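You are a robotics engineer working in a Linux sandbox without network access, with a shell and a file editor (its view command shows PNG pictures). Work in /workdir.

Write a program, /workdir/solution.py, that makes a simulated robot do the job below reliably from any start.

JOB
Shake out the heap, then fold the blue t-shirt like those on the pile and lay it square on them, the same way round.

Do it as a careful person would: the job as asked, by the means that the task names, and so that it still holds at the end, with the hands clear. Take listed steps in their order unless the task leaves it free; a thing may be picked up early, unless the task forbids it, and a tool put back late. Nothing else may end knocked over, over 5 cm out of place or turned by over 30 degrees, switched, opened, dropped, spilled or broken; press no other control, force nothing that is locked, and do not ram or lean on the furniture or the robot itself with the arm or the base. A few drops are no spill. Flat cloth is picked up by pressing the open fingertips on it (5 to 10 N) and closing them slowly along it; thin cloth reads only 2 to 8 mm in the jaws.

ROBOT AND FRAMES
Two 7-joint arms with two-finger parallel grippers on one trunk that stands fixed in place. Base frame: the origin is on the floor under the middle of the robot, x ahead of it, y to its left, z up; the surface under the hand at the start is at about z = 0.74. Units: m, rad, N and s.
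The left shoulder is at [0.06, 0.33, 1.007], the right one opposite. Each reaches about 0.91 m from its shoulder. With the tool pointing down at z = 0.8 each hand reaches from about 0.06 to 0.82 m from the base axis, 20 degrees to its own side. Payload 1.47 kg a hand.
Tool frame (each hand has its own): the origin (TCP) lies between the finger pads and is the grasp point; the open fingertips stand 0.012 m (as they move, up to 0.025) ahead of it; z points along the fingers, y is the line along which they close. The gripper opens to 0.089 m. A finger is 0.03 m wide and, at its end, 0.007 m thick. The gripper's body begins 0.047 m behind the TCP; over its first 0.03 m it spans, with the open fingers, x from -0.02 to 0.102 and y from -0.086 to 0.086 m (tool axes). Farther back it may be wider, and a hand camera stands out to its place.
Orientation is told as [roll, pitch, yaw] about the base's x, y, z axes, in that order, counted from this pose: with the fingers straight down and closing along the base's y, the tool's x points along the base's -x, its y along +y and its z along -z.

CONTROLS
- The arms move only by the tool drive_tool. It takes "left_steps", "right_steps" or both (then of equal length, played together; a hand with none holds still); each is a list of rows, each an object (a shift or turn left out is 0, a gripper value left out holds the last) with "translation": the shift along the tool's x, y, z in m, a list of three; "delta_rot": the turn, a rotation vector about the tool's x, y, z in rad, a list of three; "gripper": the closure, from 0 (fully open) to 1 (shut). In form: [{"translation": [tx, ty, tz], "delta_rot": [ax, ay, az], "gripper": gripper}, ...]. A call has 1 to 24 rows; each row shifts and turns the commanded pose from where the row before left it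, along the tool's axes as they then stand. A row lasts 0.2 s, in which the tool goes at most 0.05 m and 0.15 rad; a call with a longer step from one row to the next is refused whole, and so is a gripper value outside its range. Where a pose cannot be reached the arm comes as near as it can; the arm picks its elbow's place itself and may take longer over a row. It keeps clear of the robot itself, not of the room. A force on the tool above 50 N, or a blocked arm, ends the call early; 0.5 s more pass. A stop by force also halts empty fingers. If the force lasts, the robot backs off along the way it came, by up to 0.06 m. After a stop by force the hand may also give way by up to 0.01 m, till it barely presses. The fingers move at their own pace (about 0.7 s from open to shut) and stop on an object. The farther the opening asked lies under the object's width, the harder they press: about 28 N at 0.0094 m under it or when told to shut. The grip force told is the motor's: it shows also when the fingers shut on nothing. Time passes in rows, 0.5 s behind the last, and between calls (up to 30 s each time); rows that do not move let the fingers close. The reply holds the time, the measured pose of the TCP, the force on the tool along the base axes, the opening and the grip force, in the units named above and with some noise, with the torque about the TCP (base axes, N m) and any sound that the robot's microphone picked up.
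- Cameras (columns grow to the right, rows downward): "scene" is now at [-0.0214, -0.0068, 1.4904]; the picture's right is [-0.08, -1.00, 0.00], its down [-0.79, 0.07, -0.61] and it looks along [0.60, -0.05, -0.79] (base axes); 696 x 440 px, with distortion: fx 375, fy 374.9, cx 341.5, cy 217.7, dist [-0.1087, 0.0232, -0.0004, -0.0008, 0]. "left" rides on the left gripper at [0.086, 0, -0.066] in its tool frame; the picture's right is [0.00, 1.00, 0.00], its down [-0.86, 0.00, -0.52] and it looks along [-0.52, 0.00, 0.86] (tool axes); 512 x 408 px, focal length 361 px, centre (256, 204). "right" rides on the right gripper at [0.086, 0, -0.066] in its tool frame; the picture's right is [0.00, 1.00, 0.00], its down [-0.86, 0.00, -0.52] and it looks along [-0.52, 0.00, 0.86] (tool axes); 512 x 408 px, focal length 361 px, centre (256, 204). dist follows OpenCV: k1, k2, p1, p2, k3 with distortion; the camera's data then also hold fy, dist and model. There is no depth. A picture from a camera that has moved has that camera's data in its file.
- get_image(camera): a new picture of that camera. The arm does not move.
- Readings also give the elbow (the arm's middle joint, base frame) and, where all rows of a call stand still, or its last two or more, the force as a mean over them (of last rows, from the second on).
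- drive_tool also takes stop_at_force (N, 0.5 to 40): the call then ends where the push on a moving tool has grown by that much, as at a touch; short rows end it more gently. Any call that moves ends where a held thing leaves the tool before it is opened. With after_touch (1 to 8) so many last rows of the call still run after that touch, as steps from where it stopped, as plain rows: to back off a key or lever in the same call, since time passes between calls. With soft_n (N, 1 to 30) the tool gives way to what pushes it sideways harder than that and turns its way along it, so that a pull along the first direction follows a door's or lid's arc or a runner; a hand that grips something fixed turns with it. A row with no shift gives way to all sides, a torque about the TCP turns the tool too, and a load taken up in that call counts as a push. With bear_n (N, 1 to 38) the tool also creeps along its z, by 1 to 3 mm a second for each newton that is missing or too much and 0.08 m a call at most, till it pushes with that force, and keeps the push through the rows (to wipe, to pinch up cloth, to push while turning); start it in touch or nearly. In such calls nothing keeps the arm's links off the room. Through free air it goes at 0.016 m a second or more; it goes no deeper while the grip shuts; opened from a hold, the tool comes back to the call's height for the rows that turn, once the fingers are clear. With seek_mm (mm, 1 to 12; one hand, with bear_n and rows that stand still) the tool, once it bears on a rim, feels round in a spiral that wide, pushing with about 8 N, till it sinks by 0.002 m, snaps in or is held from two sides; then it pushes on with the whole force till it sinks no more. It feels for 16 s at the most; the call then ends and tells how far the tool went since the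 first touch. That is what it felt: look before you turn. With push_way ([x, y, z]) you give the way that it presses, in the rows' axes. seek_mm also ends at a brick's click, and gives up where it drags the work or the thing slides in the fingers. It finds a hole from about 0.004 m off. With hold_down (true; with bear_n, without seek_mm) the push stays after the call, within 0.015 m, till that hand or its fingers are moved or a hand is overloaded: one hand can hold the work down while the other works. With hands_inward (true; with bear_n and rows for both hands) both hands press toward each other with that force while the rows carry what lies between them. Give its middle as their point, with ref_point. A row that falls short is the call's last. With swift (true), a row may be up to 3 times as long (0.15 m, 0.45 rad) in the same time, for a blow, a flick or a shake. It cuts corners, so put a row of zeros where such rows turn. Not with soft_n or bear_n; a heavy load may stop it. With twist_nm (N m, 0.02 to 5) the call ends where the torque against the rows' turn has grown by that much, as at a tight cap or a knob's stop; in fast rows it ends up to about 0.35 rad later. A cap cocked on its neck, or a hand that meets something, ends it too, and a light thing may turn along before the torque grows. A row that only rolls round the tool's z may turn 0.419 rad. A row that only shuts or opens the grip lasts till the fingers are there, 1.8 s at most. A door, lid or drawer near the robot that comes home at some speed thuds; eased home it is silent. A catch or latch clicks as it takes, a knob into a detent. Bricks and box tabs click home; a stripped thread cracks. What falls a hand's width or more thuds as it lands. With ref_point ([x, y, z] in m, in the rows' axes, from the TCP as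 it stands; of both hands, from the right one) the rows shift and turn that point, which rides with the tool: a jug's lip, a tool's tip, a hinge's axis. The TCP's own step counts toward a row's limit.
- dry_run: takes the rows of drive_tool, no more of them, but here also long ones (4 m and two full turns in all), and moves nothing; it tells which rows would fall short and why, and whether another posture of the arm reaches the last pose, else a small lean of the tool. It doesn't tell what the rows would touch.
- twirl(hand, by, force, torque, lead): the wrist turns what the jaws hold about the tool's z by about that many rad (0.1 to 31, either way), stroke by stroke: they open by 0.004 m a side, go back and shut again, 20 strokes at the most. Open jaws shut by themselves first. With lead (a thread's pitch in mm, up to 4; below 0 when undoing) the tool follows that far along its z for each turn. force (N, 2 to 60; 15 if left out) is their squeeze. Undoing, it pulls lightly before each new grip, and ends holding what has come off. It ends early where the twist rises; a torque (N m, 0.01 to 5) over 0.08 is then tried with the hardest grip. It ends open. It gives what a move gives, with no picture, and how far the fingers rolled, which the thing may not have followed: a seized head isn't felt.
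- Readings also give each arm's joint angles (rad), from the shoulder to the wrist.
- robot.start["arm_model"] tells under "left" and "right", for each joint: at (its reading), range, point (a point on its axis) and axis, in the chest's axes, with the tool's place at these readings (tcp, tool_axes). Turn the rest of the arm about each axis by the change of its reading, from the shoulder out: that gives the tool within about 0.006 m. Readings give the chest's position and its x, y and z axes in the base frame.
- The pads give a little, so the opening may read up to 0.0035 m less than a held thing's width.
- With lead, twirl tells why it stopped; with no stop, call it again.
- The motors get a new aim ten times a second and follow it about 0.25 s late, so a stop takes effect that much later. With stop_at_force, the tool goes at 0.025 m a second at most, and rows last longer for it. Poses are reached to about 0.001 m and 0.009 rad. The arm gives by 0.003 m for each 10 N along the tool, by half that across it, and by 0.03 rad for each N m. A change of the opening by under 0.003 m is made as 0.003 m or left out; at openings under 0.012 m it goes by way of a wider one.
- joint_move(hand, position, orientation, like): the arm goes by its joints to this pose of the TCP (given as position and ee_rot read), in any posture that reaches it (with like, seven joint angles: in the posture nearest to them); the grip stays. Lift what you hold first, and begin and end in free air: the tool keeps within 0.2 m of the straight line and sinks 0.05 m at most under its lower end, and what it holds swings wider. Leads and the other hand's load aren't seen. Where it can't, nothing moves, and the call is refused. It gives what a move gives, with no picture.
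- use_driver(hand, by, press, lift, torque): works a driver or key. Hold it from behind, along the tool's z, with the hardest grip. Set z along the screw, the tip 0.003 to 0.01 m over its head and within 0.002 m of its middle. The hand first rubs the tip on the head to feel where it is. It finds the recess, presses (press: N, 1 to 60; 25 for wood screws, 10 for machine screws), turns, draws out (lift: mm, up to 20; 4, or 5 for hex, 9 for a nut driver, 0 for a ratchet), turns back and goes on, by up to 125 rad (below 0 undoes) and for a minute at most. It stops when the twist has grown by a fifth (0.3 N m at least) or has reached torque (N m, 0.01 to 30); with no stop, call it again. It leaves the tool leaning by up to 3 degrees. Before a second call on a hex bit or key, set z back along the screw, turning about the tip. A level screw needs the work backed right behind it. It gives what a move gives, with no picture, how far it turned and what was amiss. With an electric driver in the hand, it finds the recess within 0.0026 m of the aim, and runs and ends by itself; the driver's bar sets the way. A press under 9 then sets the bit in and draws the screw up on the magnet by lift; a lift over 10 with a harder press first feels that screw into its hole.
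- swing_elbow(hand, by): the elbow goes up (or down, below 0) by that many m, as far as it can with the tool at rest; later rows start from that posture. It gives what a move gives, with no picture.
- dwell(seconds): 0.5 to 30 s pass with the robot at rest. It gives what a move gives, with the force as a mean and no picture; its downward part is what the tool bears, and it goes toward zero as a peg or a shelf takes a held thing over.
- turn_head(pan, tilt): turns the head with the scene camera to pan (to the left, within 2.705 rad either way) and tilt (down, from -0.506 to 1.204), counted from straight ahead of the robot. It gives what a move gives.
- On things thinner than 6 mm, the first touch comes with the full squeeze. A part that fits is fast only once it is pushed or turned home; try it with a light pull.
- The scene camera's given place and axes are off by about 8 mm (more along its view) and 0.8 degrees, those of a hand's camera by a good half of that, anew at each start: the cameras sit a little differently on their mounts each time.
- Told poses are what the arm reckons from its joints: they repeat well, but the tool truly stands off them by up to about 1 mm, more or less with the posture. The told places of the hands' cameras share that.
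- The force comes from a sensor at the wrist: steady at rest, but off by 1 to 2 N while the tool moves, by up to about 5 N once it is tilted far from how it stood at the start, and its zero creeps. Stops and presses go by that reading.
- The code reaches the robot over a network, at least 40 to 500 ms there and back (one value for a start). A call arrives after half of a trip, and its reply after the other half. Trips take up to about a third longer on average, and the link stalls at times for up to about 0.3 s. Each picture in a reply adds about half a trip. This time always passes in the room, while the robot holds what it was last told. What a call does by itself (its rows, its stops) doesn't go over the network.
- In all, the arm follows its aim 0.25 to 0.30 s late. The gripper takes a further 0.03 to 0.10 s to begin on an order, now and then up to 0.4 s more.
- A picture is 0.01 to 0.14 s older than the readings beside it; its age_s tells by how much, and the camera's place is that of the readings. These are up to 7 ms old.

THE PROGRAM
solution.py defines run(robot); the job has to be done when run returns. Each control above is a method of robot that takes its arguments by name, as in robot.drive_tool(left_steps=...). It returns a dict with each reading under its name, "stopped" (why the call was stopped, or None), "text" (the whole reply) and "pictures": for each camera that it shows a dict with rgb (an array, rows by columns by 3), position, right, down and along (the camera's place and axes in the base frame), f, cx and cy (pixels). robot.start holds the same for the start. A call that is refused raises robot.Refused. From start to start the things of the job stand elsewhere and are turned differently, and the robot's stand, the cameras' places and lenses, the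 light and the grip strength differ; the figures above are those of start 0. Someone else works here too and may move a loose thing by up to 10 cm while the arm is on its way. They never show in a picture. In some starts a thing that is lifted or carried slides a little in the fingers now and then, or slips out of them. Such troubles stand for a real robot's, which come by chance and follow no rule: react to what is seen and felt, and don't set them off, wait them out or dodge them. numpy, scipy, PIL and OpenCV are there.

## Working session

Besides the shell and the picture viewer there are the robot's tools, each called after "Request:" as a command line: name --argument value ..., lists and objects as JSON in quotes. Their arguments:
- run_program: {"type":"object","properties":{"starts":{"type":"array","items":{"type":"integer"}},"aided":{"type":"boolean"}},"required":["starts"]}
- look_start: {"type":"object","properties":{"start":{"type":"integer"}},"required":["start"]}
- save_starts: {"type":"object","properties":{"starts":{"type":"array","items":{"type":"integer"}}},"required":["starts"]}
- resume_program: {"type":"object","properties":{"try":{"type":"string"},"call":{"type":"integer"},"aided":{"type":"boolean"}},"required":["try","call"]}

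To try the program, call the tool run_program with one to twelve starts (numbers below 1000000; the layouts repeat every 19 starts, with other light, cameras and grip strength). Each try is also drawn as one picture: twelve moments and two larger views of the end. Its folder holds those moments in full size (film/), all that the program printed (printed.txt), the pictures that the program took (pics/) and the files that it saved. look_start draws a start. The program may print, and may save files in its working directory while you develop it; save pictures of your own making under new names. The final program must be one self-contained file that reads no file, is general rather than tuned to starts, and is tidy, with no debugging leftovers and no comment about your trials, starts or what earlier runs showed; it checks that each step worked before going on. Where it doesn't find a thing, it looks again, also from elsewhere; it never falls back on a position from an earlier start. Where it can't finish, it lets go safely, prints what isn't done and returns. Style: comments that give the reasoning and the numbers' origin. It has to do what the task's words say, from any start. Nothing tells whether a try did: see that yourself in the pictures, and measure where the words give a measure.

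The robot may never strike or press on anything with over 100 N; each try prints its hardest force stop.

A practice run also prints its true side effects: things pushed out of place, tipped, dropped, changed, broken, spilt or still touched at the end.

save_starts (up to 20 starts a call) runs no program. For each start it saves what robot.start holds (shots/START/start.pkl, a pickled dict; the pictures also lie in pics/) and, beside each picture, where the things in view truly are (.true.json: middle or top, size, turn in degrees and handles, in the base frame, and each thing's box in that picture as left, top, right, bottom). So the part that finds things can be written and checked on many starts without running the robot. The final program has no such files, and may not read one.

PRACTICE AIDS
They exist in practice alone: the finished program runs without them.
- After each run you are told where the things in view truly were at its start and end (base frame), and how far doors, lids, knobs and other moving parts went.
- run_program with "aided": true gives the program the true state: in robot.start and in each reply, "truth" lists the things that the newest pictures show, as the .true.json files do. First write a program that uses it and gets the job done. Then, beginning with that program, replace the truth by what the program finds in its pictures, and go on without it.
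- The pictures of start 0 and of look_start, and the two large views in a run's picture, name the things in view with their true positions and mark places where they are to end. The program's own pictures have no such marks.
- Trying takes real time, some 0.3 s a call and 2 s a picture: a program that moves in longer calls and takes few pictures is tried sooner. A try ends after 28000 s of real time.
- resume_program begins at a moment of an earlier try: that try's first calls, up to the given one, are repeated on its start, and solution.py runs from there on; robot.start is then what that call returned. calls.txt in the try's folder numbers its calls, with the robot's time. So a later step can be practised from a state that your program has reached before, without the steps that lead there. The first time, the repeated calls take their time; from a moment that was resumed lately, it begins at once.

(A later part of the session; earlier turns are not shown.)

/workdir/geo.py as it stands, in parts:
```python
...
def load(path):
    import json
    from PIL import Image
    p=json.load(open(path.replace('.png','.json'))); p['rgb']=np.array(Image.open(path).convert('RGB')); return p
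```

View /workdir/pics/s1.png

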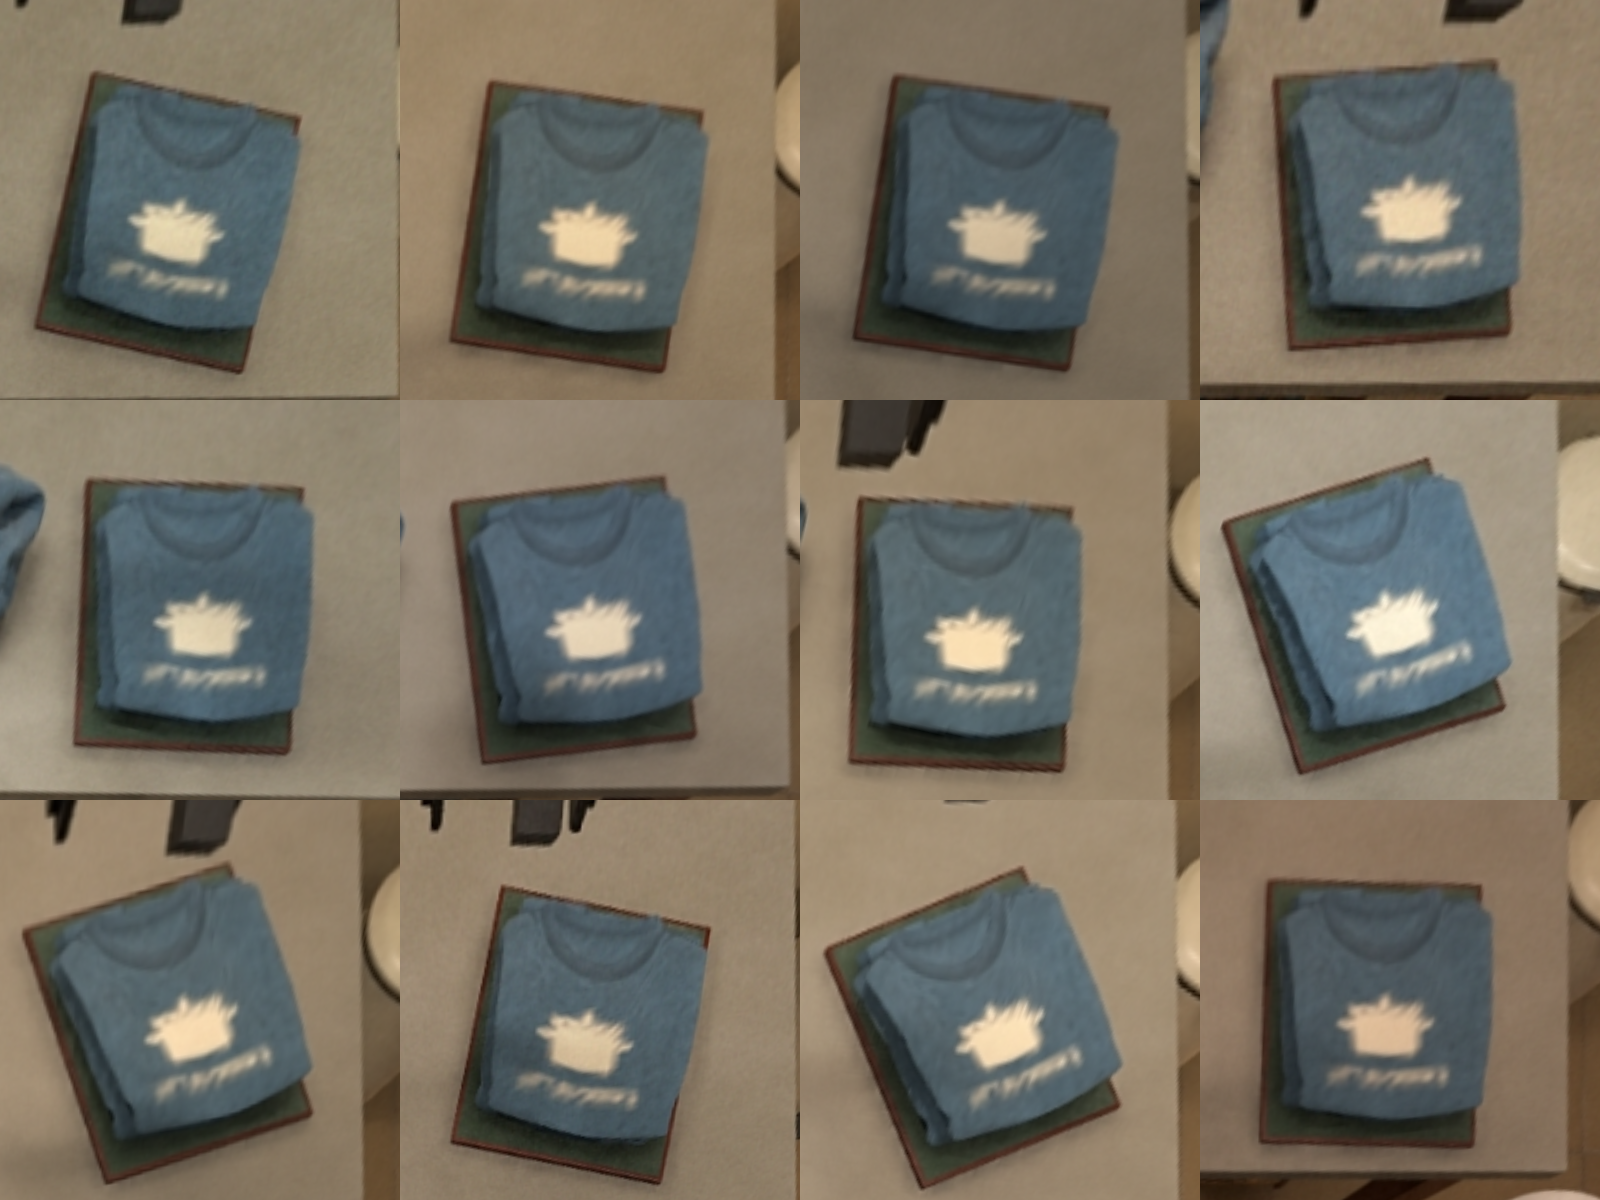

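View /workdir/pics/s.png

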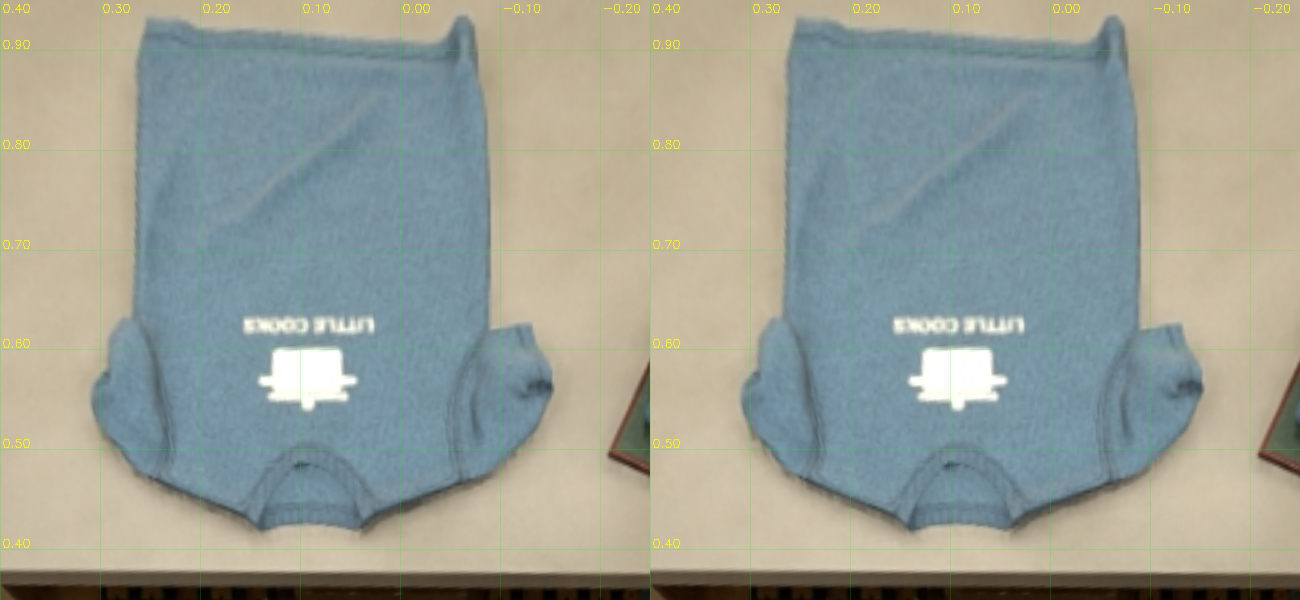

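```bash
mkdir -p /workdir/src; cd /workdir/src; cat > p1_arms.py <<'E'
"""Shake out a heaped t-shirt, fold it like those on the pile and lay it square on them."""
from collections import namedtuple
from itertools import combinations

import cv2
import numpy as np
from scipy import ndimage
from scipy.optimize import least_squares
from scipy.spatial.transform import Rotation

HANDS = ("left", "right")
SIDE = {"left": 1, "right": -1}
SHOULDER = {hand: np.array([0.06, 0.33 * side, 1.007]) for hand, side in SIDE.items()}
QUARTER = np.pi / 2


class Setback(Exception):
    """A step did not come out as it should; the job goes on from a new look."""


def heading(angle):
    return np.array([np.cos(angle), np.sin(angle)])


def bearing(vector):
    return np.arctan2(vector[1], vector[0])


def unit(vector):
    return vector / max(np.linalg.norm(vector), 1e-9)


def wrap(angle, period=2 * np.pi):
    return (angle + period / 2) % period - period / 2


# ------------------------------------------------------------------------------- arms

TIP = 0.025          # the shut fingertips stand this far ahead of the TCP
JAWS = 0.089         # widest opening
# From the arm model: the wrist's centre lies 0.247 m behind the TCP and 0.076 m off its
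# axis, and comes at most 0.649 m from the shoulder. Poses are planned well short of that.
EASY_STRETCH, FULL_STRETCH = 0.62, 0.642
DOWN = np.diag([1.0, -1.0, -1.0])         # fingers down, closing along y, camera on the far side
READ_ZERO = np.diag([-1.0, 1.0, -1.0])    # the pose from which the robot counts its angles


class Pose(namedtuple("Pose", "tip turn lean grip", defaults=((0.0, 0.0), None))):
    """Place of the fingertips, turn about the vertical, and the way and angle they lean."""

    @property
    def axes(self):
        tilt = Rotation.from_rotvec([self.lean[1], -self.lean[0], 0])
        return (tilt * Rotation.from_euler("z", self.turn)).as_matrix() @ DOWN

    @property
    def tcp(self):
        return self.tip - TIP * self.axes[:, 2]

    def shifted(self, x=0.0, y=0.0, z=0.0):
        return self._replace(tip=self.tip + np.array([x, y, z]))

    def opened(self, width):
        return self._replace(grip=1 - width / JAWS)

    def toward(self, goal, share):
        mixed = (a + share * np.subtract(b, a) for a, b in zip(self[:3], goal[:3]))
        return Pose(*mixed, goal.grip)


def azimuth(hand, point):
    return bearing(point[:2] - SHOULDER[hand][:2])


def stretch(hand, pose):
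    """How far from the shoulder the wrist must be for this pose."""
    along = pose.axes[:, 2]
    arm = pose.tip - (TIP + 0.247) * along - SHOULDER[hand]
    return np.hypot(arm @ along, np.linalg.norm(np.cross(arm, along)) - 0.076)


def reaching(hand, xy, z, turn=None):
    """A pose with the fingertips there, leaning away from the shoulder no more than it must."""
    tip = np.array([xy[0], xy[1], z])
    away = azimuth(hand, tip)
    poses = []
    for tilt in np.arange(0, 1.6, 0.04):
        poses.append(Pose(tip, away if turn is None else turn, tilt * heading(away)))
        if stretch(hand, poses[-1]) < EASY_STRETCH:
            return poses[-1]
    return min(poses, key=lambda pose: stretch(hand, pose))


def touching(hand, xy, z, turn, freedom=0.0):
    """A pose with both fingertips on the level z, as near to this turn as the reach allows.

    It may lean only about the line of closing, and little to the side of the hand's camera.
    """
    options = [(abs(change) + 0.4 * abs(tilt), turn + change, tilt)
               for change in np.linspace(-freedom, freedom, 1 + 2 * int(freedom / 0.15))
               for tilt in np.arange(-5, 16) * 0.08]
    for _, own_turn, tilt in sorted(options):
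        # A leaning finger touches with the rounded corner of its end, 0.0115 m off its middle.
        tip = np.array([xy[0], xy[1], z + 0.0115 * np.sin(abs(tilt))])
        pose = Pose(tip, own_turn, tilt * heading(own_turn))
        if stretch(hand, pose) < EASY_STRETCH:
            return pose
    raise Setback(f"the {hand} hand cannot reach the cloth")


class Arms:
    """Moves the hands through poses; drive_tool's rows count from the last commanded pose."""

    def __init__(self, robot):
        self.robot = robot
        self.reading = dict(robot.start)
        self.pose = {hand: self.measured(hand) for hand in HANDS}

    def call(self, control, **arguments):
        reply = getattr(self.robot, control)(**arguments)
        self.reading.update(reply)
        return reply

    def measured(self, hand):
        axes = Rotation.from_euler("xyz", self.reading[hand + "_ee_rot"]).as_matrix() @ READ_ZERO
        tip = np.array(self.reading[hand + "_position"]) + TIP * axes[:, 2]
        lean = np.arccos(np.clip(-axes[2, 2], -1, 1)) * unit(axes[:2, 2])
        turn = bearing((Pose(tip, 0.0, lean).axes @ DOWN).T @ axes[:, 0])
        away = azimuth(hand, tip)
        return Pose(tip, away + wrap(turn - away), lean)

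    def width(self, hand):
        return self.reading[hand + "_grip_width"]

    def move(self, *stations, step=0.048, **options):
        """Go through stations, each a dict of hand: pose. Tells whether a touch ended the way."""
        paths = {hand: [self.pose[hand]] for hand in stations[0]}
        swing = 0.42 if options.get("swift") else 0.14
        for station in stations:
            count = 1
            for hand, goal in station.items():
                start = paths[hand][-1]
                angle = abs(goal.turn - start.turn) + np.linalg.norm(np.subtract(goal.lean, start.lean))
                way = np.linalg.norm(goal.tip - start.tip) + TIP * angle
                count = max(count, int(np.ceil(way / step)), int(np.ceil(angle / swing)))
            for hand, goal in station.items():
                start = paths[hand][-1]
                paths[hand] += [start.toward(goal, (k + 1) / count) for k in range(count)]
        for first in range(0, len(next(iter(paths.values()))) - 1, 24):
            parts = {hand: path[first:first + 25] for hand, path in paths.items()}
            rows = {hand + "_steps": list(map(self.row, part, part[1:])) for hand, part in parts.items()}
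            reply = self.call("drive_tool", **rows, **options)
            actual = {hand: self.measured(hand) for hand in parts}
            miss = max(np.linalg.norm(actual[hand].tip - parts[hand][-1].tip) for hand in parts)
            log_move(self, parts, actual, reply)  #dev
            if reply["stopped"] or miss > 0.015:
                self.pose.update(actual)
                if "stop_at_force" in options and "as much as was asked" in reply["text"]:
                    return True
                raise Setback(reply["stopped"] or "a hand fell short of its goal")
            self.pose.update({hand: part[-1]._replace(grip=None) for hand, part in parts.items()})
        return False

    @staticmethod
    def row(start, goal):
        row = {"translation": (start.axes.T @ (goal.tcp - start.tcp)).tolist(),
               "delta_rot": Rotation.from_matrix(start.axes.T @ goal.axes).as_rotvec().tolist()}
        if goal.grip is not None:
            row["gripper"] = float(goal.grip)
        return row

    def park(self, hands=HANDS):
        """Take the hands out of the head camera's view and back to the plain elbow-up posture."""
        goals = {hand: Pose(np.array([0.35, 0.62 * SIDE[hand], 1.06]), 0.78 * SIDE[hand]).opened(JAWS)
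                 for hand in hands}
        for hand, goal in goals.items():
            angles = Rotation.from_matrix(goal.axes @ READ_ZERO).as_euler("xyz")
            self.call("joint_move", hand=hand, position=goal.tcp.tolist(), orientation=angles.tolist(),
                      like=[-0.78, -0.25, 0, 2.0, 0, 1.4, 0])
            self.pose[hand] = self.measured(hand)
            log('   park', hand, self.reading['clock'], self.reading[hand + '_joint angles'])  #dev

E
cat > p2_eyes.py <<'E'

# ------------------------------------------------------------------------------- seeing

CELL = 0.0025                          # a cell of the top view, about one pixel on the table
ORIGIN = np.array([0.12, -0.95])       # the top view covers all that the hands can reach
GRID = ORIGIN + CELL * np.stack(np.mgrid[:420, :780], axis=-1)


class Camera:
    """A picture with its camera; the mount's error is a shift and a turn in the camera's axes."""

    def __init__(self, picture, error=np.zeros(6)):
        self.picture = picture
        axes = np.array([picture["right"], picture["down"], picture["along"]], float).T
        self.place = np.array(picture["position"]) + axes @ error[:3]
        self.axes = axes @ Rotation.from_rotvec(error[3:]).as_matrix()

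    def project(self, points):
        picture = self.picture
        x, y, z = np.moveaxis((points - self.place) @ self.axes, -1, 0)
        x, y = x / z, y / z
        k1, k2, p1, p2, k3 = picture.get("dist", np.zeros(5))
        r2 = x * x + y * y
        scale = 1 + r2 * (k1 + r2 * (k2 + r2 * k3))
        u = x * scale + 2 * p1 * x * y + p2 * (r2 + 2 * x * x)
        v = y * scale + 2 * p2 * x * y + p1 * (r2 + 2 * y * y)
        return np.stack([picture["f"] * u + picture["cx"],
                         picture.get("fy", picture["f"]) * v + picture["cy"]], axis=-1)

    def top_view(self, z):
        """The picture as it would look from above if all of it lay at the height z."""
        pixels = self.project(np.dstack([GRID, np.full(GRID.shape[:2], z)])).astype(np.float32)
        return cv2.remap(self.picture["rgb"].astype(np.float32), pixels, None, cv2.INTER_LINEAR)

    def find_fingertips(self, pose):
        """The pixel where the shut black fingertips show, sought 20 px around where they should."""
        zoom, half, search = 4, 22, 20
        centre = np.round(self.project(pose.tip))

        def outline(length):
            box = np.array([[x, y, z] for x in (-0.015, 0.015) for y in (-0.0075, 0.0075) for z in (-length, 0)])
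            pixels = (self.project(pose.tip + box @ pose.axes.T) - centre + half + 0.5) * zoom - 0.5
            canvas = np.zeros(((2 * half + 1) * zoom,) * 2, np.uint8)
            return cv2.fillConvexPoly(canvas, cv2.convexHull(np.round(pixels).astype(np.int32)), 1) > 0

        inside = outline(0.015)
        around = (ndimage.distance_transform_edt(~inside) < 2.5 * zoom) & ~outline(0.06)
        kernel = (around / around.sum() - inside / inside.sum()).astype(np.float32)
        light = self.picture["rgb"].max(axis=2).astype(np.float32)
        patch = cv2.getRectSubPix(light, (2 * (half + search) + 1,) * 2, tuple(centre))
        patch = cv2.resize(patch, None, fx=zoom, fy=zoom, interpolation=cv2.INTER_CUBIC)
        # Capped, so that the bright print or table counts no more than blue cloth.
        patch = np.minimum(patch, np.float32(np.median(patch)))
        score = cv2.GaussianBlur(cv2.matchTemplate(patch, kernel, cv2.TM_CCORR), (0, 0), zoom / 2)
        return self.project(pose.tip) + np.array(cv2.minMaxLoc(score)[3]) / zoom - search


def mount_error(sightings):
    """The camera's error that explains (picture, point, pixel) sightings best, and the misses in px."""
    spread = np.array([0.008] * 3 + [np.radians(0.8)] * 3)      # as the robot's data sheet gives it

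    def misses(error):
        return np.array([Camera(picture, error).project(point) - pixel for picture, point, pixel in sightings])

    fit = least_squares(lambda scaled: np.r_[misses(scaled * spread).ravel() / 0.5, scaled / 2],
                        np.zeros(6), loss="soft_l1")
    return fit.x * spread, np.linalg.norm(misses(fit.x * spread), axis=1)

E
cat > dev.py <<'E'

import time as _time, pickle as _pickle
_LOG=open('log.txt','a'); _T0=_time.time()
def log(*a): print(*a,file=_LOG,flush=True)
def log_move(arms,parts,actual,reply):
    s=f"   t={reply['clock']:.1f}/{_time.time()-_T0:.0f}"
    for h in parts:
        s+=f" | {h[0]} {np.round(actual[h].tip,3).tolist()} tn {actual[h].turn:.2f} ln {np.linalg.norm(actual[h].lean):.2f} e {np.linalg.norm(actual[h].tip-parts[h][-1].tip)*1000:.0f} F {reply[h+'_contact_force']} w {reply[h+'_grip_width']*1000:.1f}"
    log(s)
    if reply['stopped'] or 'short' in reply['text']: log('   !!',reply['stopped'],[l for l in reply['text'].split('\n') if 'short' in l])
def truth(arms,name='blue t-shirt'):
    t=[t for t in arms.reading.get('truth',[]) if t['name']==name]
    return t[0] if t else None
def log_truth(arms):
    t=truth(arms)
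    if t: log('  TRUTH',t.get('own_corners'),'neck',t.get('neck'),'top',t.get('top_z'),'open',t.get('lies_open'))
E
cat > x1.py <<'E'
def run(robot):
    arms=Arms(robot); arms.call('turn_head',pan=0.0,tilt=0.97); arms.park()
    pic=arms.call('get_image',camera='scene')['pictures']['scene']
    S=[]
    for L,R in (((0.42,0.36),(0.40,-0.12)),((0.78,0.30),(0.76,-0.10)),((0.55,0.08),(0.50,-0.50))):
        st={}
        for h,xy in zip(HANDS,(L,R)):
            turn=azimuth(h,np.array(xy))-0.9*SIDE[h]
            st[h]=Pose(np.array([*xy,0.90]),turn,0.9*heading(turn),1.0)
        arms.move(st)
        p=arms.call('get_image',camera='scene')['pictures']['scene']
        for h in HANDS:
            m=arms.measured(h); S.append((p,m.tip,Camera(p).find_fingertips(m),m))
    err,miss=mount_error([s[:3] for s in S]); log('err',np.round(err,4).tolist(),'miss',np.round(miss,2).tolist())
    arms.move({'left':reaching('left',(0.5,0.35),0.85)},{'left':reaching('left',(0.5,0.35),0.765)})
    arms.move({'left':reaching('left',(0.5,0.35),0.70)},stop_at_force=4); log('table',arms.pose['left'].tip)
    arms.move({'left':reaching('left',(0.5,0.35),0.88)})
    arms.park()
    _pickle.dump(dict(pic=pic,S=[(s[0],s[1],s[2],tuple(s[3])) for s in S],err=err,truth=robot.start.get('truth')),open('cal.pkl','wb'))
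E
cat > /workdir/b.sh <<'E'
#!/bin/bash
# b.sh parts... : join the parts and the dev hooks into solution.py
cd /workdir/src; cat "$@" dev.py > ../solution.py; python3 -m py_compile ../solution.py
E
chmod +x /workdir/b.sh; /workdir/b.sh p1_arms.py p2_eyes.py x1.py
```

```text
(no output)
```

Request:
run_program --starts '[0,1,2,4,5,6,7,11,13,14,15,17]' --aided true

```text
start 0: the program ran to its end; ended at 36 s after 15 calls; force stops 0; side effects: none; picture: runs/025_start0/film.png
truly, at the start (base frame, m): blue t-shirt middle [0.54, -0.007, 0.775], its own corners (two of the hem, then the upper outer ends) [[0.538, -0.072, 0.741], [0.515, -0.007, 0.741], [0.593, 0.087, 0.741], [0.585, -0.001, 0.741]], the middle of its top edge [0.567, -0.002, 0.816], 17% lying open; folded blue t-shirt middle [0.559, -0.37, 0.78], turned -113.0 degrees; folded blue t-shirt middle [0.57, -0.367, 0.759], turned -115.0 degrees; shirt board middle [0.566, -0.37, 0.744], turned -114.0 degrees
truly, at the end (base frame, m): blue t-shirt middle [0.54, -0.007, 0.775], its own corners (two of the hem, then the upper outer ends) [[0.538, -0.072, 0.741], [0.515, -0.007, 0.741], [0.593, 0.087, 0.741], [0.585, -0.001, 0.741]], the middle of its top edge [0.567, -0.002, 0.816], 17% lying open; folded blue t-shirt middle [0.559, -0.37, 0.78], turned -113.0 degrees

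start 1: the program ran to its end; ended at 41 s after 15 calls; force stops 0; side effects: none; picture: runs/025_start1/film.png
truly, at the start (base frame, m): blue t-shirt middle [0.546, 0.014, 0.775], its own corners (two of the hem, then the upper outer ends) [[0.593, -0.032, 0.741], [0.529, -0.004, 0.741], [0.512, 0.116, 0.741], [0.572, 0.051, 0.741]], the middle of its top edge [0.56, 0.037, 0.816], 17% lying open; folded blue t-shirt middle [0.45, -0.347, 0.78], turned -102.0 degrees; folded blue t-shirt middle [0.46, -0.35, 0.759], turned -104.0 degrees; shirt board middle [0.456, -0.346, 0.744], turned -103.0 degrees
truly, at the end (base frame, m): blue t-shirt middle [0.546, 0.014, 0.775], its own corners (two of the hem, then the upper outer ends) [[0.593, -0.032, 0.741], [0.529, -0.004, 0.741], [0.512, 0.116, 0.741], [0.572, 0.051, 0.741]], the middle of its top edge [0.56, 0.037, 0.816], 17% lying open; folded blue t-shirt middle [0.45, -0.347, 0.78], turned -102.0 degrees; folded blue t-shirt middle [0.46, -0.35, 0.759], turned -104.0 degrees

start 2: the program ran to its end; ended at 37 s after 15 calls; force stops 0; side effects: none; picture: runs/025_start2/film.png
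truly, at the start (base frame, m): blue t-shirt middle [0.643, -0.052, 0.775], its own corners (two of the hem, then the upper outer ends) [[0.672, -0.11, 0.741], [0.621, -0.064, 0.741], [0.643, 0.056, 0.741], [0.679, -0.025, 0.741]], the middle of its top edge [0.663, -0.034, 0.816], 17% lying open; folded blue t-shirt middle [0.552, -0.362, 0.78], turned -90.0 degrees; folded blue t-shirt middle [0.56, -0.359, 0.759], turned -93.0 degrees
truly, at the end (base frame, m): blue t-shirt middle [0.643, -0.052, 0.775], its own corners (two of the hem, then the upper outer ends) [[0.672, -0.11, 0.741], [0.621, -0.064, 0.741], [0.643, 0.056, 0.741], [0.679, -0.025, 0.741]], the middle of its top edge [0.663, -0.034, 0.816], 17% lying open; folded blue t-shirt middle [0.552, -0.362, 0.78], turned -90.0 degrees

start 4: the program ran to its end; ended at 36 s after 15 calls; force stops 0; side effects: none; picture: runs/025_start4/film.png
truly, at the start (base frame, m): blue t-shirt middle [0.413, -0.01, 0.775], its own corners (two of the hem, then the upper outer ends) [[0.43, -0.073, 0.741], [0.39, -0.016, 0.741], [0.437, 0.096, 0.741], [0.455, 0.009, 0.741]], the middle of its top edge [0.437, 0.003, 0.816], 17% lying open; folded blue t-shirt middle [0.431, -0.336, 0.78], turned -97.0 degrees; folded blue t-shirt middle [0.44, -0.339, 0.759], turned -99.0 degrees; shirt board middle [0.436, -0.334, 0.744], turned -98.0 degrees
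truly, at the end (base frame, m): blue t-shirt middle [0.413, -0.01, 0.775], its own corners (two of the hem, then the upper outer ends) [[0.43, -0.073, 0.741], [0.39, -0.016, 0.741], [0.437, 0.096, 0.741], [0.455, 0.009, 0.741]], the middle of its top edge [0.437, 0.003, 0.816], 17% lying open; folded blue t-shirt middle [0.431, -0.336, 0.78], turned -97.0 degrees; folded blue t-shirt middle [0.44, -0.339, 0.759], turned -99.0 degrees

start 5: the program ran to its end; ended at 36 s after 15 calls; force stops 0; side effects: none; picture: runs/025_start5/film.png
truly, at the start (base frame, m): blue t-shirt middle [0.529, -0.112, 0.775], its own corners (two of the hem, then the upper outer ends) [[0.559, -0.17, 0.741], [0.507, -0.123, 0.741], [0.529, -0.004, 0.741], [0.565, -0.084, 0.741]], the middle of its top edge [0.549, -0.094, 0.816], 17% lying open; folded blue t-shirt middle [0.425, -0.427, 0.78], turned -98.0 degrees; folded blue t-shirt middle [0.434, -0.431, 0.759], turned -100.0 degrees; shirt board middle [0.431, -0.425, 0.744], turned -99.0 degrees
truly, at the end (base frame, m): blue t-shirt middle [0.529, -0.112, 0.775], its own corners (two of the hem, then the upper outer ends) [[0.559, -0.17, 0.741], [0.507, -0.123, 0.741], [0.529, -0.004, 0.741], [0.565, -0.084, 0.741]], the middle of its top edge [0.549, -0.094, 0.816], 17% lying open; folded blue t-shirt middle [0.425, -0.427, 0.78], turned -98.0 degrees; folded blue t-shirt middle [0.434, -0.431, 0.759], turned -100.0 degrees; shirt board middle [0.431, -0.425, 0.744], turned -99.0 degrees

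start 6: the program ran to its end; ended at 41 s after 15 calls; force stops 0; side effects: none; picture: runs/025_start6/film.png
truly, at the start (base frame, m): blue t-shirt middle [0.549, -0.273, 0.775], its own corners (two of the hem, then the upper outer ends) [[0.574, -0.333, 0.741], [0.526, -0.283, 0.741], [0.558, -0.166, 0.741], [0.587, -0.249, 0.741]], the middle of its top edge [0.571, -0.257, 0.816], 17% lying open; folded blue t-shirt middle [0.437, -0.57, 0.78], turned -94.0 degrees; folded blue t-shirt middle [0.447, -0.57, 0.759], turned -97.0 degrees; shirt board middle [0.443, -0.567, 0.744], turned -95.0 degrees
truly, at the end (base frame, m): blue t-shirt middle [0.549, -0.273, 0.775], its own corners (two of the hem, then the upper outer ends) [[0.574, -0.333, 0.741], [0.526, -0.283, 0.741], [0.558, -0.166, 0.741], [0.587, -0.249, 0.741]], the middle of its top edge [0.571, -0.257, 0.816], 17% lying open; folded blue t-shirt middle [0.437, -0.57, 0.78], turned -94.0 degrees; folded blue t-shirt middle [0.447, -0.57, 0.759], turned -97.0 degrees; shirt board middle [0.443, -0.567, 0.744], turned -95.0 degrees

start 7: the program ran to its end; ended at 37 s after 15 calls; force stops 0; side effects: none; picture: runs/025_start7/film.png
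truly, at the start (base frame, m): blue t-shirt middle [0.651, -0.083, 0.775], its own corners (two of the hem, then the upper outer ends) [[0.672, -0.144, 0.741], [0.628, -0.091, 0.741], [0.666, 0.024, 0.741], [0.691, -0.061, 0.741]], the middle of its top edge [0.674, -0.068, 0.816], 17% lying open; folded blue t-shirt middle [0.544, -0.357, 0.78], turned -85.0 degrees; folded blue t-shirt middle [0.556, -0.349, 0.759], turned -88.0 degrees; shirt board middle [0.549, -0.354, 0.744], turned -87.0 degrees
truly, at the end (base frame, m): blue t-shirt middle [0.651, -0.083, 0.775], its own corners (two of the hem, then the upper outer ends) [[0.672, -0.144, 0.741], [0.628, -0.091, 0.741], [0.666, 0.024, 0.741], [0.691, -0.061, 0.741]], the middle of its top edge [0.674, -0.068, 0.816], 17% lying open; folded blue t-shirt middle [0.544, -0.357, 0.78], turned -85.0 degrees

start 11: the program ran to its end; ended at 34 s after 15 calls; force stops 0; side effects: none; picture: runs/025_start11/film.png
truly, at the start (base frame, m): blue t-shirt middle [0.535, -0.099, 0.775], its own corners (two of the hem, then the upper outer ends) [[0.557, -0.16, 0.741], [0.512, -0.107, 0.741], [0.55, 0.008, 0.741], [0.575, -0.077, 0.741]], the middle of its top edge [0.558, -0.084, 0.816], 17% lying open; folded blue t-shirt middle [0.469, -0.439, 0.78], turned -72.0 degrees; folded blue t-shirt middle [0.478, -0.426, 0.759], turned -74.0 degrees; shirt board middle [0.474, -0.435, 0.744], turned -73.0 degrees
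truly, at the end (base frame, m): blue t-shirt middle [0.535, -0.099, 0.775], its own corners (two of the hem, then the upper outer ends) [[0.557, -0.16, 0.741], [0.512, -0.107, 0.741], [0.55, 0.008, 0.741], [0.575, -0.077, 0.741]], the middle of its top edge [0.558, -0.084, 0.816], 17% lying open; folded blue t-shirt middle [0.469, -0.439, 0.78], turned -72.0 degrees; folded blue t-shirt middle [0.478, -0.426, 0.759], turned -74.0 degrees; shirt board middle [0.474, -0.435, 0.744], turned -73.0 degrees

start 13: the program ran to its end; ended at 35 s after 15 calls; force stops 0; side effects: none; picture: runs/025_start13/film.png
truly, at the start (base frame, m): blue t-shirt middle [0.586, -0.084, 0.775], its own corners (two of the hem, then the upper outer ends) [[0.614, -0.143, 0.741], [0.564, -0.094, 0.741], [0.59, 0.024, 0.741], [0.623, -0.058, 0.741]], the middle of its top edge [0.607, -0.066, 0.816], 17% lying open; folded blue t-shirt middle [0.493, -0.367, 0.78], turned -95.0 degrees; folded blue t-shirt middle [0.502, -0.368, 0.759], turned -97.0 degrees; shirt board middle [0.499, -0.365, 0.744], turned -96.0 degrees
truly, at the end (base frame, m): blue t-shirt middle [0.586, -0.084, 0.775], its own corners (two of the hem, then the upper outer ends) [[0.614, -0.143, 0.741], [0.564, -0.094, 0.741], [0.59, 0.024, 0.741], [0.623, -0.058, 0.741]], the middle of its top edge [0.607, -0.066, 0.816], 17% lying open; folded blue t-shirt middle [0.493, -0.367, 0.78], turned -95.0 degrees; folded blue t-shirt middle [0.502, -0.368, 0.759], turned -97.0 degrees

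start 14: the program ran to its end; ended at 38 s after 15 calls; force stops 0; side effects: none; picture: runs/025_start14/film.png
truly, at the start (base frame, m): blue t-shirt middle [0.563, 0.158, 0.775], its own corners (two of the hem, then the upper outer ends) [[0.583, 0.096, 0.741], [0.54, 0.15, 0.741], [0.582, 0.264, 0.741], [0.604, 0.179, 0.741]], the middle of its top edge [0.587, 0.172, 0.816], 17% lying open; folded blue t-shirt middle [0.47, -0.216, 0.78], turned -100.0 degrees; folded blue t-shirt middle [0.479, -0.22, 0.759], turned -102.0 degrees; shirt board middle [0.475, -0.214, 0.744], turned -101.0 degrees
truly, at the end (base frame, m): blue t-shirt middle [0.563, 0.158, 0.775], its own corners (two of the hem, then the upper outer ends) [[0.583, 0.096, 0.741], [0.54, 0.15, 0.741], [0.582, 0.264, 0.741], [0.604, 0.179, 0.741]], the middle of its top edge [0.587, 0.172, 0.816], 17% lying open

start 15: the program ran to its end; ended at 34 s after 15 calls; force stops 0; side effects: none; picture: runs/025_start15/film.png
truly, at the start (base frame, m): blue t-shirt middle [0.572, -0.01, 0.775], its own corners (two of the hem, then the upper outer ends) [[0.598, -0.069, 0.741], [0.549, -0.02, 0.741], [0.577, 0.098, 0.741], [0.609, 0.016, 0.741]], the middle of its top edge [0.593, 0.007, 0.816], 17% lying open; folded blue t-shirt middle [0.474, -0.378, 0.78], turned -67.0 degrees; folded blue t-shirt middle [0.482, -0.368, 0.759], turned -70.0 degrees; shirt board middle [0.478, -0.373, 0.744], turned -68.0 degrees
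truly, at the end (base frame, m): blue t-shirt middle [0.572, -0.01, 0.775], its own corners (two of the hem, then the upper outer ends) [[0.598, -0.069, 0.741], [0.549, -0.02, 0.741], [0.577, 0.098, 0.741], [0.609, 0.016, 0.741]], the middle of its top edge [0.593, 0.007, 0.816], 17% lying open; folded blue t-shirt middle [0.474, -0.378, 0.78], turned -67.0 degrees; folded blue t-shirt middle [0.482, -0.368, 0.759], turned -70.0 degrees; shirt board middle [0.478, -0.373, 0.744], turned -68.0 degrees

start 17: the program ran to its end; ended at 35 s after 15 calls; force stops 0; side effects: none; picture: runs/025_start17/film.png
truly, at the start (base frame, m): blue t-shirt middle [0.639, 0.185, 0.775], its own corners (two of the hem, then the upper outer ends) [[0.653, 0.121, 0.741], [0.615, 0.179, 0.741], [0.666, 0.289, 0.741], [0.681, 0.202, 0.741]], the middle of its top edge [0.663, 0.197, 0.816], 17% lying open; folded blue t-shirt middle [0.579, -0.185, 0.78], turned -75.0 degrees; folded blue t-shirt middle [0.59, -0.172, 0.759], turned -78.0 degrees; shirt board middle [0.584, -0.181, 0.744], turned -77.0 degrees
truly, at the end (base frame, m): blue t-shirt middle [0.639, 0.185, 0.775], its own corners (two of the hem, then the upper outer ends) [[0.653, 0.121, 0.741], [0.615, 0.179, 0.741], [0.666, 0.289, 0.741], [0.681, 0.202, 0.741]], the middle of its top edge [0.663, 0.197, 0.816], 17% lying open
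```

```bash
cd /workdir; for d in runs/025_*; do l=$(find $d -name log.txt); echo $d $(grep -E '^err|^table|!!' $l | cut -c1-130); done; grep park $(find runs/025_start1 -name log.txt); cat runs/025_start1/calls.txt | cut -c1-100; find runs/025_start1 -name '*.pkl'
```

```text
runs/025_start0 err [0.0012, 0.0061, 0.0119, -0.0037, 0.0031, -0.0043] miss [0.12, 0.32, 0.33, 0.55, 0.8, 0.29] !! stopped in row 2 (left hand): the force on the tool changed by as much as was asked; the commanded pose now lies on the row' table [0.49922507 0.34869673 0.73950011]
runs/025_start1 err [-0.0002, -0.0052, -0.0053, -0.0013, 0.0075, 0.0059] miss [0.33, 0.26, 0.28, 0.27, 0.96, 0.33] !! stopped in row 2 (left hand): the force on the tool changed by as much as was asked; the commanded pose now lies on the row' table [0.49964707 0.35217296 0.73930016]
runs/025_start11 err [-0.0001, 0.0077, -0.0001, 0.0045, 0.0096, 0.0002] miss [0.1, 0.46, 0.21, 0.47, 0.67, 0.26] !! stopped in row 1 (left hand): the force on the tool changed by as much as was asked; the commanded pose now lies on the row' table [0.49940694 0.3495456 0.74020065]
runs/025_start13 err [0.0028, 0.0094, -0.0035, 0.0042, 0.0061, -0.0086] miss [0.24, 0.21, 0.37, 0.38, 0.63, 0.2] !! stopped in row 2 (left hand): the force on the tool changed by as much as was asked; the commanded pose now lies on the row' table [0.499647 0.35047291 0.73960016]
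runs/025_start14 err [-0.0031, 0.0021, 0.0042, 0.0111, 0.0069, -0.0073] miss [0.23, 0.27, 0.27, 0.39, 0.93, 0.24] !! stopped in row 2 (left hand): the force on the tool changed by as much as was asked; the commanded pose now lies on the row' table [0.50074995 0.35110233 0.73950005]
runs/025_start15 err [-0.0012, -0.0028, -0.0084, 0.003, -0.0006, 0.0085] miss [0.43, 0.19, 0.16, 0.07, 0.86, 0.18] !! stopped in row 2 (left hand): the force on the tool changed by as much as was asked; the commanded pose now lies on the row' table [0.5018463 0.34967734 0.73940016]
runs/025_start17 err [-0.0012, 0.0019, 0.0061, -0.0038, 0.0015, -0.0077] miss [0.15, 0.41, 0.38, 0.5, 0.26, 0.31] !! stopped in row 2 (left hand): the force on the tool changed by as much as was asked; the commanded pose now lies on the row' table [0.49944763 0.35004751 0.7392001 ]
runs/025_start2 err [-0.0099, 0.0055, -0.0022, 0.0008, 0.004, 0.0084] miss [0.13, 0.27, 0.27, 0.18, 0.66, 0.18] !! stopped in row 2 (left hand): the force on the tool changed by as much as was asked; the commanded pose now lies on the row' table [0.49812517 0.34989237 0.73940061]
runs/025_start4 err [0.0047, 0.0069, 0.006, 0.0104, -0.0036, -0.0042] miss [0.4, 0.22, 0.6, 0.68, 1.26, 0.16] !! stopped in row 2 (left hand): the force on the tool changed by as much as was asked; the commanded pose now lies on the row' table [0.50127281 0.35054412 0.73900036]
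runs/025_start5 err [-0.014, 0.0002, 0.0149, 0.0032, 0.0103, 0.0043] miss [0.28, 0.31, 0.47, 0.38, 0.8, 0.21] !! stopped in row 2 (left hand): the force on the tool changed by as much as was asked; the commanded pose now lies on the row' table [0.50095005 0.35039782 0.73960005]
runs/025_start6 err [-0.0095, 0.0026, 0.0005, -0.0016, 0.0075, -0.0069] miss [0.15, 0.26, 0.35, 0.63, 0.49, 0.25] !! stopped in row 2 (left hand): the force on the tool changed by as much as was asked; the commanded pose now lies on the row' table [0.49820011 0.34969534 0.7388002 ]
runs/025_start7 err [-0.0052, 0.0055, 0.0103, -0.011, -0.003, 0.0077] miss [0.24, 0.17, 0.31, 0.35, 0.69, 0.09] !! stopped in row 2 (left hand): the force on the tool changed by as much as was asked; the commanded pose now lies on the row' table [0.5002 0.3499 0.74 ]
   park left 5.3 [-0.744, -0.23, -0.038, 1.944, -0.005, 1.429, 0.003]
   park right 9.2 [-0.766, -0.227, -0.017, 1.944, -0.007, 1.428, 0.002]
   park left 36.1 [-0.761, -0.232, -0.023, 1.946, -0.003, 1.426, -0.002]
   park right 40.4 [-0.757, -0.232, -0.026, 1.946, -0.003, 1.424, 0.002]
1 1.3 s turn_head
2 5.3 s joint_move
3 9.2 s joint_move
4 9.5 s get_image
5 15.4 s drive_tool
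6 15.7 s get_image
7 19.3 s drive_tool
8 19.6 s get_image
9 23.8 s drive_tool
10 24.2 s get_image
11 29.2 s drive_tool
12 31.4 s drive_tool
13 33.7 s drive_tool
14 36.1 s joint_move
15 40.4 s joint_move
runs/025_start1/cal.pkl
```

```bash
cd /workdir; cat > t4.py <<'E'
import pickle,glob,numpy as np,cv2
from PIL import Image
exec(open('src/p1_arms.py').read()+open('src/p2_eyes.py').read())
T=[]
for f in sorted(glob.glob('runs/025_*/cal.pkl')):
    d=pickle.load(open(f,'rb')); cam=Camera(d['pic'],d['err']); top=cam.top_view(0.79)
    t=[a for a in d['truth'] if a['name'].startswith('folded')][0]; c=np.array(t['centre'][:2]); th=np.radians(t['yaw']+90)
    b=[a for a in d['truth'] if a['name'].startswith('shirt board')][0]
    at=lambda p: top[tuple(np.round((p-ORIGIN)/CELL).astype(int))]
    fw=heading(th); lf=heading(th+QUARTER)
    # resample in the pile's frame
    A,B=np.meshgrid(np.arange(0.18,-0.18,-0.001)[:360],np.arange(0.16,-0.16,-0.001)[:320],indexing='ij')
    P=c+A[...,None]*fw+B[...,None]*lf
    o=cv2.remap(d['pic']['rgb'],cam.project(np.dstack([P,np.full(A.shape,0.79)])).astype(np.float32),None,cv2.INTER_LINEAR)
    R=o[...,0].astype(float); cl=np.median(R[110:130,120:200]); m=(R>(cl+np.percentile(R[190:240,140:180],80))/2)&(abs(A+0.03)<0.045)&(abs(B)<0.07)
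    w=np.clip(R-cl-15,0,None)*(abs(A+0.085)<0.018)*(abs(B)<0.075)
    ca,cb=(w*A).sum()/w.sum(),(w*B).sum()/w.sum(); ang=np.degrees((w*(A-ca)*(B-cb)).sum()/(w*(B-cb)**2).sum())
    print(f[9:17],'table',at(np.array([0.6,0.4])).round(),'cloth',at(c+0.03*fw).round(),'print',at(c-0.04*fw).round(),'pot %.4f %.4f area %.4f'%(A[m].mean(),B[m].mean(),m.sum()*1e-6),'text %.4f %.4f %.1f'%(ca,cb,ang))
    cv2.rectangle(o,(160-107,180-122),(160+107,180+122),(255,255,0),1); T.append(o)
Image.fromarray(np.vstack([np.hstack(T[i*4:i*4+4]) for i in range(3)])).save('pics/s.png')
E
python3 t4.py
```

```text
start0/c table [185. 173. 147.] cloth [ 93. 110. 119.] print [255. 251. 211.] pot -0.0353 0.0077 area 0.0037 text -0.0827 0.0017 0.6
start1/c table [147. 135. 111.] cloth [ 83.  99. 105.] print [236. 224. 185.] pot -0.0334 0.0082 area 0.0037 text -0.0810 0.0030 -0.1
start11/ table [165. 153. 135.] cloth [ 90. 110. 124.] print [251. 242. 216.] pot -0.0312 0.0100 area 0.0038 text -0.0780 0.0028 -0.2
start13/ table [147. 127. 103.] cloth [77. 86. 90.] print [227. 200. 163.] pot -0.0338 0.0097 area 0.0035 text -0.0812 0.0012 -0.2
start14/ table [149. 130. 106.] cloth [ 87. 100. 107.] print [224. 204. 169.] pot -0.0338 0.0074 area 0.0036 text -0.0817 -0.0003 0.5
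start15/ table [171. 152. 125.] cloth [ 94. 109. 115.] print [253. 242. 202.] pot -0.0317 0.0096 area 0.0038 text -0.0792 0.0025 0.1
start17/ table [161. 136. 111.] cloth [100. 112. 115.] print [253. 237. 191.] pot -0.0334 0.0080 area 0.0038 text -0.0810 0.0032 0.9Traceback (most recent call last):
  File "/workdir/t4.py", line 8, in <module>
    b=[a for a in d['truth'] if a['name'].startswith('shirt board')][0]
      ~~~~~~~~~~~~~~~~~~~~~~~~~~~~~~~~~~~~~~~~~~~~~~~~~~~~~~~~~~~~~~^^^
IndexError: list index out of range
```

View /workdir/pics/s.png

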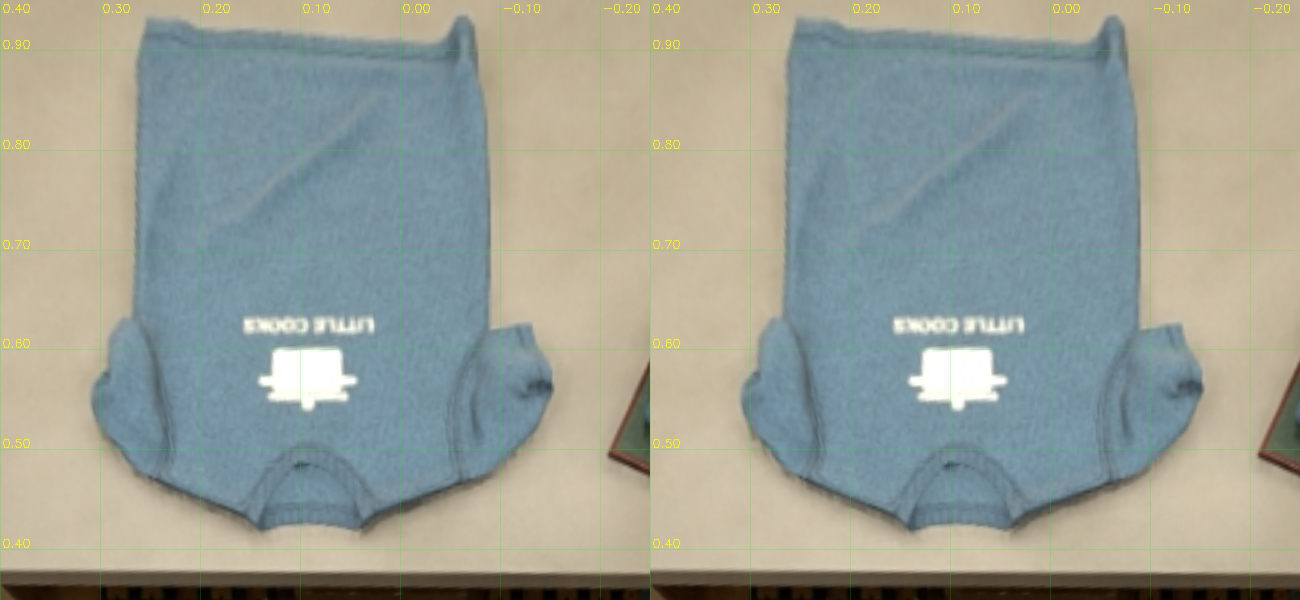

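```bash
cd /workdir; sed -i '/shirt board/d' t4.py; python3 t4.py | tail -5 && python3 -c "
from PIL import Image
i=Image.open('pics/s.png'); i.resize((i.width*3//4,i.height*3//4)).save('pics/s.png')"
```

```text
start2/c table [168. 152. 134.] cloth [ 91. 107. 117.] print [236. 226. 202.] pot -0.0349 0.0090 area 0.0037 text -0.0825 0.0034 0.9
start4/c table [140. 121.  93.] cloth [87. 98. 99.] print [240. 212. 169.] pot -0.0339 0.0093 area 0.0037 text -0.0816 0.0036 0.4
start5/c table [126. 111.  91.] cloth [74. 87. 93.] print [213. 192. 159.] pot -0.0335 0.0095 area 0.0036 text -0.0811 0.0031 0.2
start6/c table [130. 107.  87.] cloth [ 92.  99. 105.] print [242. 211. 173.] pot -0.0329 0.0113 area 0.0037 text -0.0807 0.0051 0.5
start7/c table [154. 136. 112.] cloth [84. 95. 99.] print [232. 207. 169.] pot -0.0333 0.0100 area 0.0036 text -0.0810 0.0034 0.8
```

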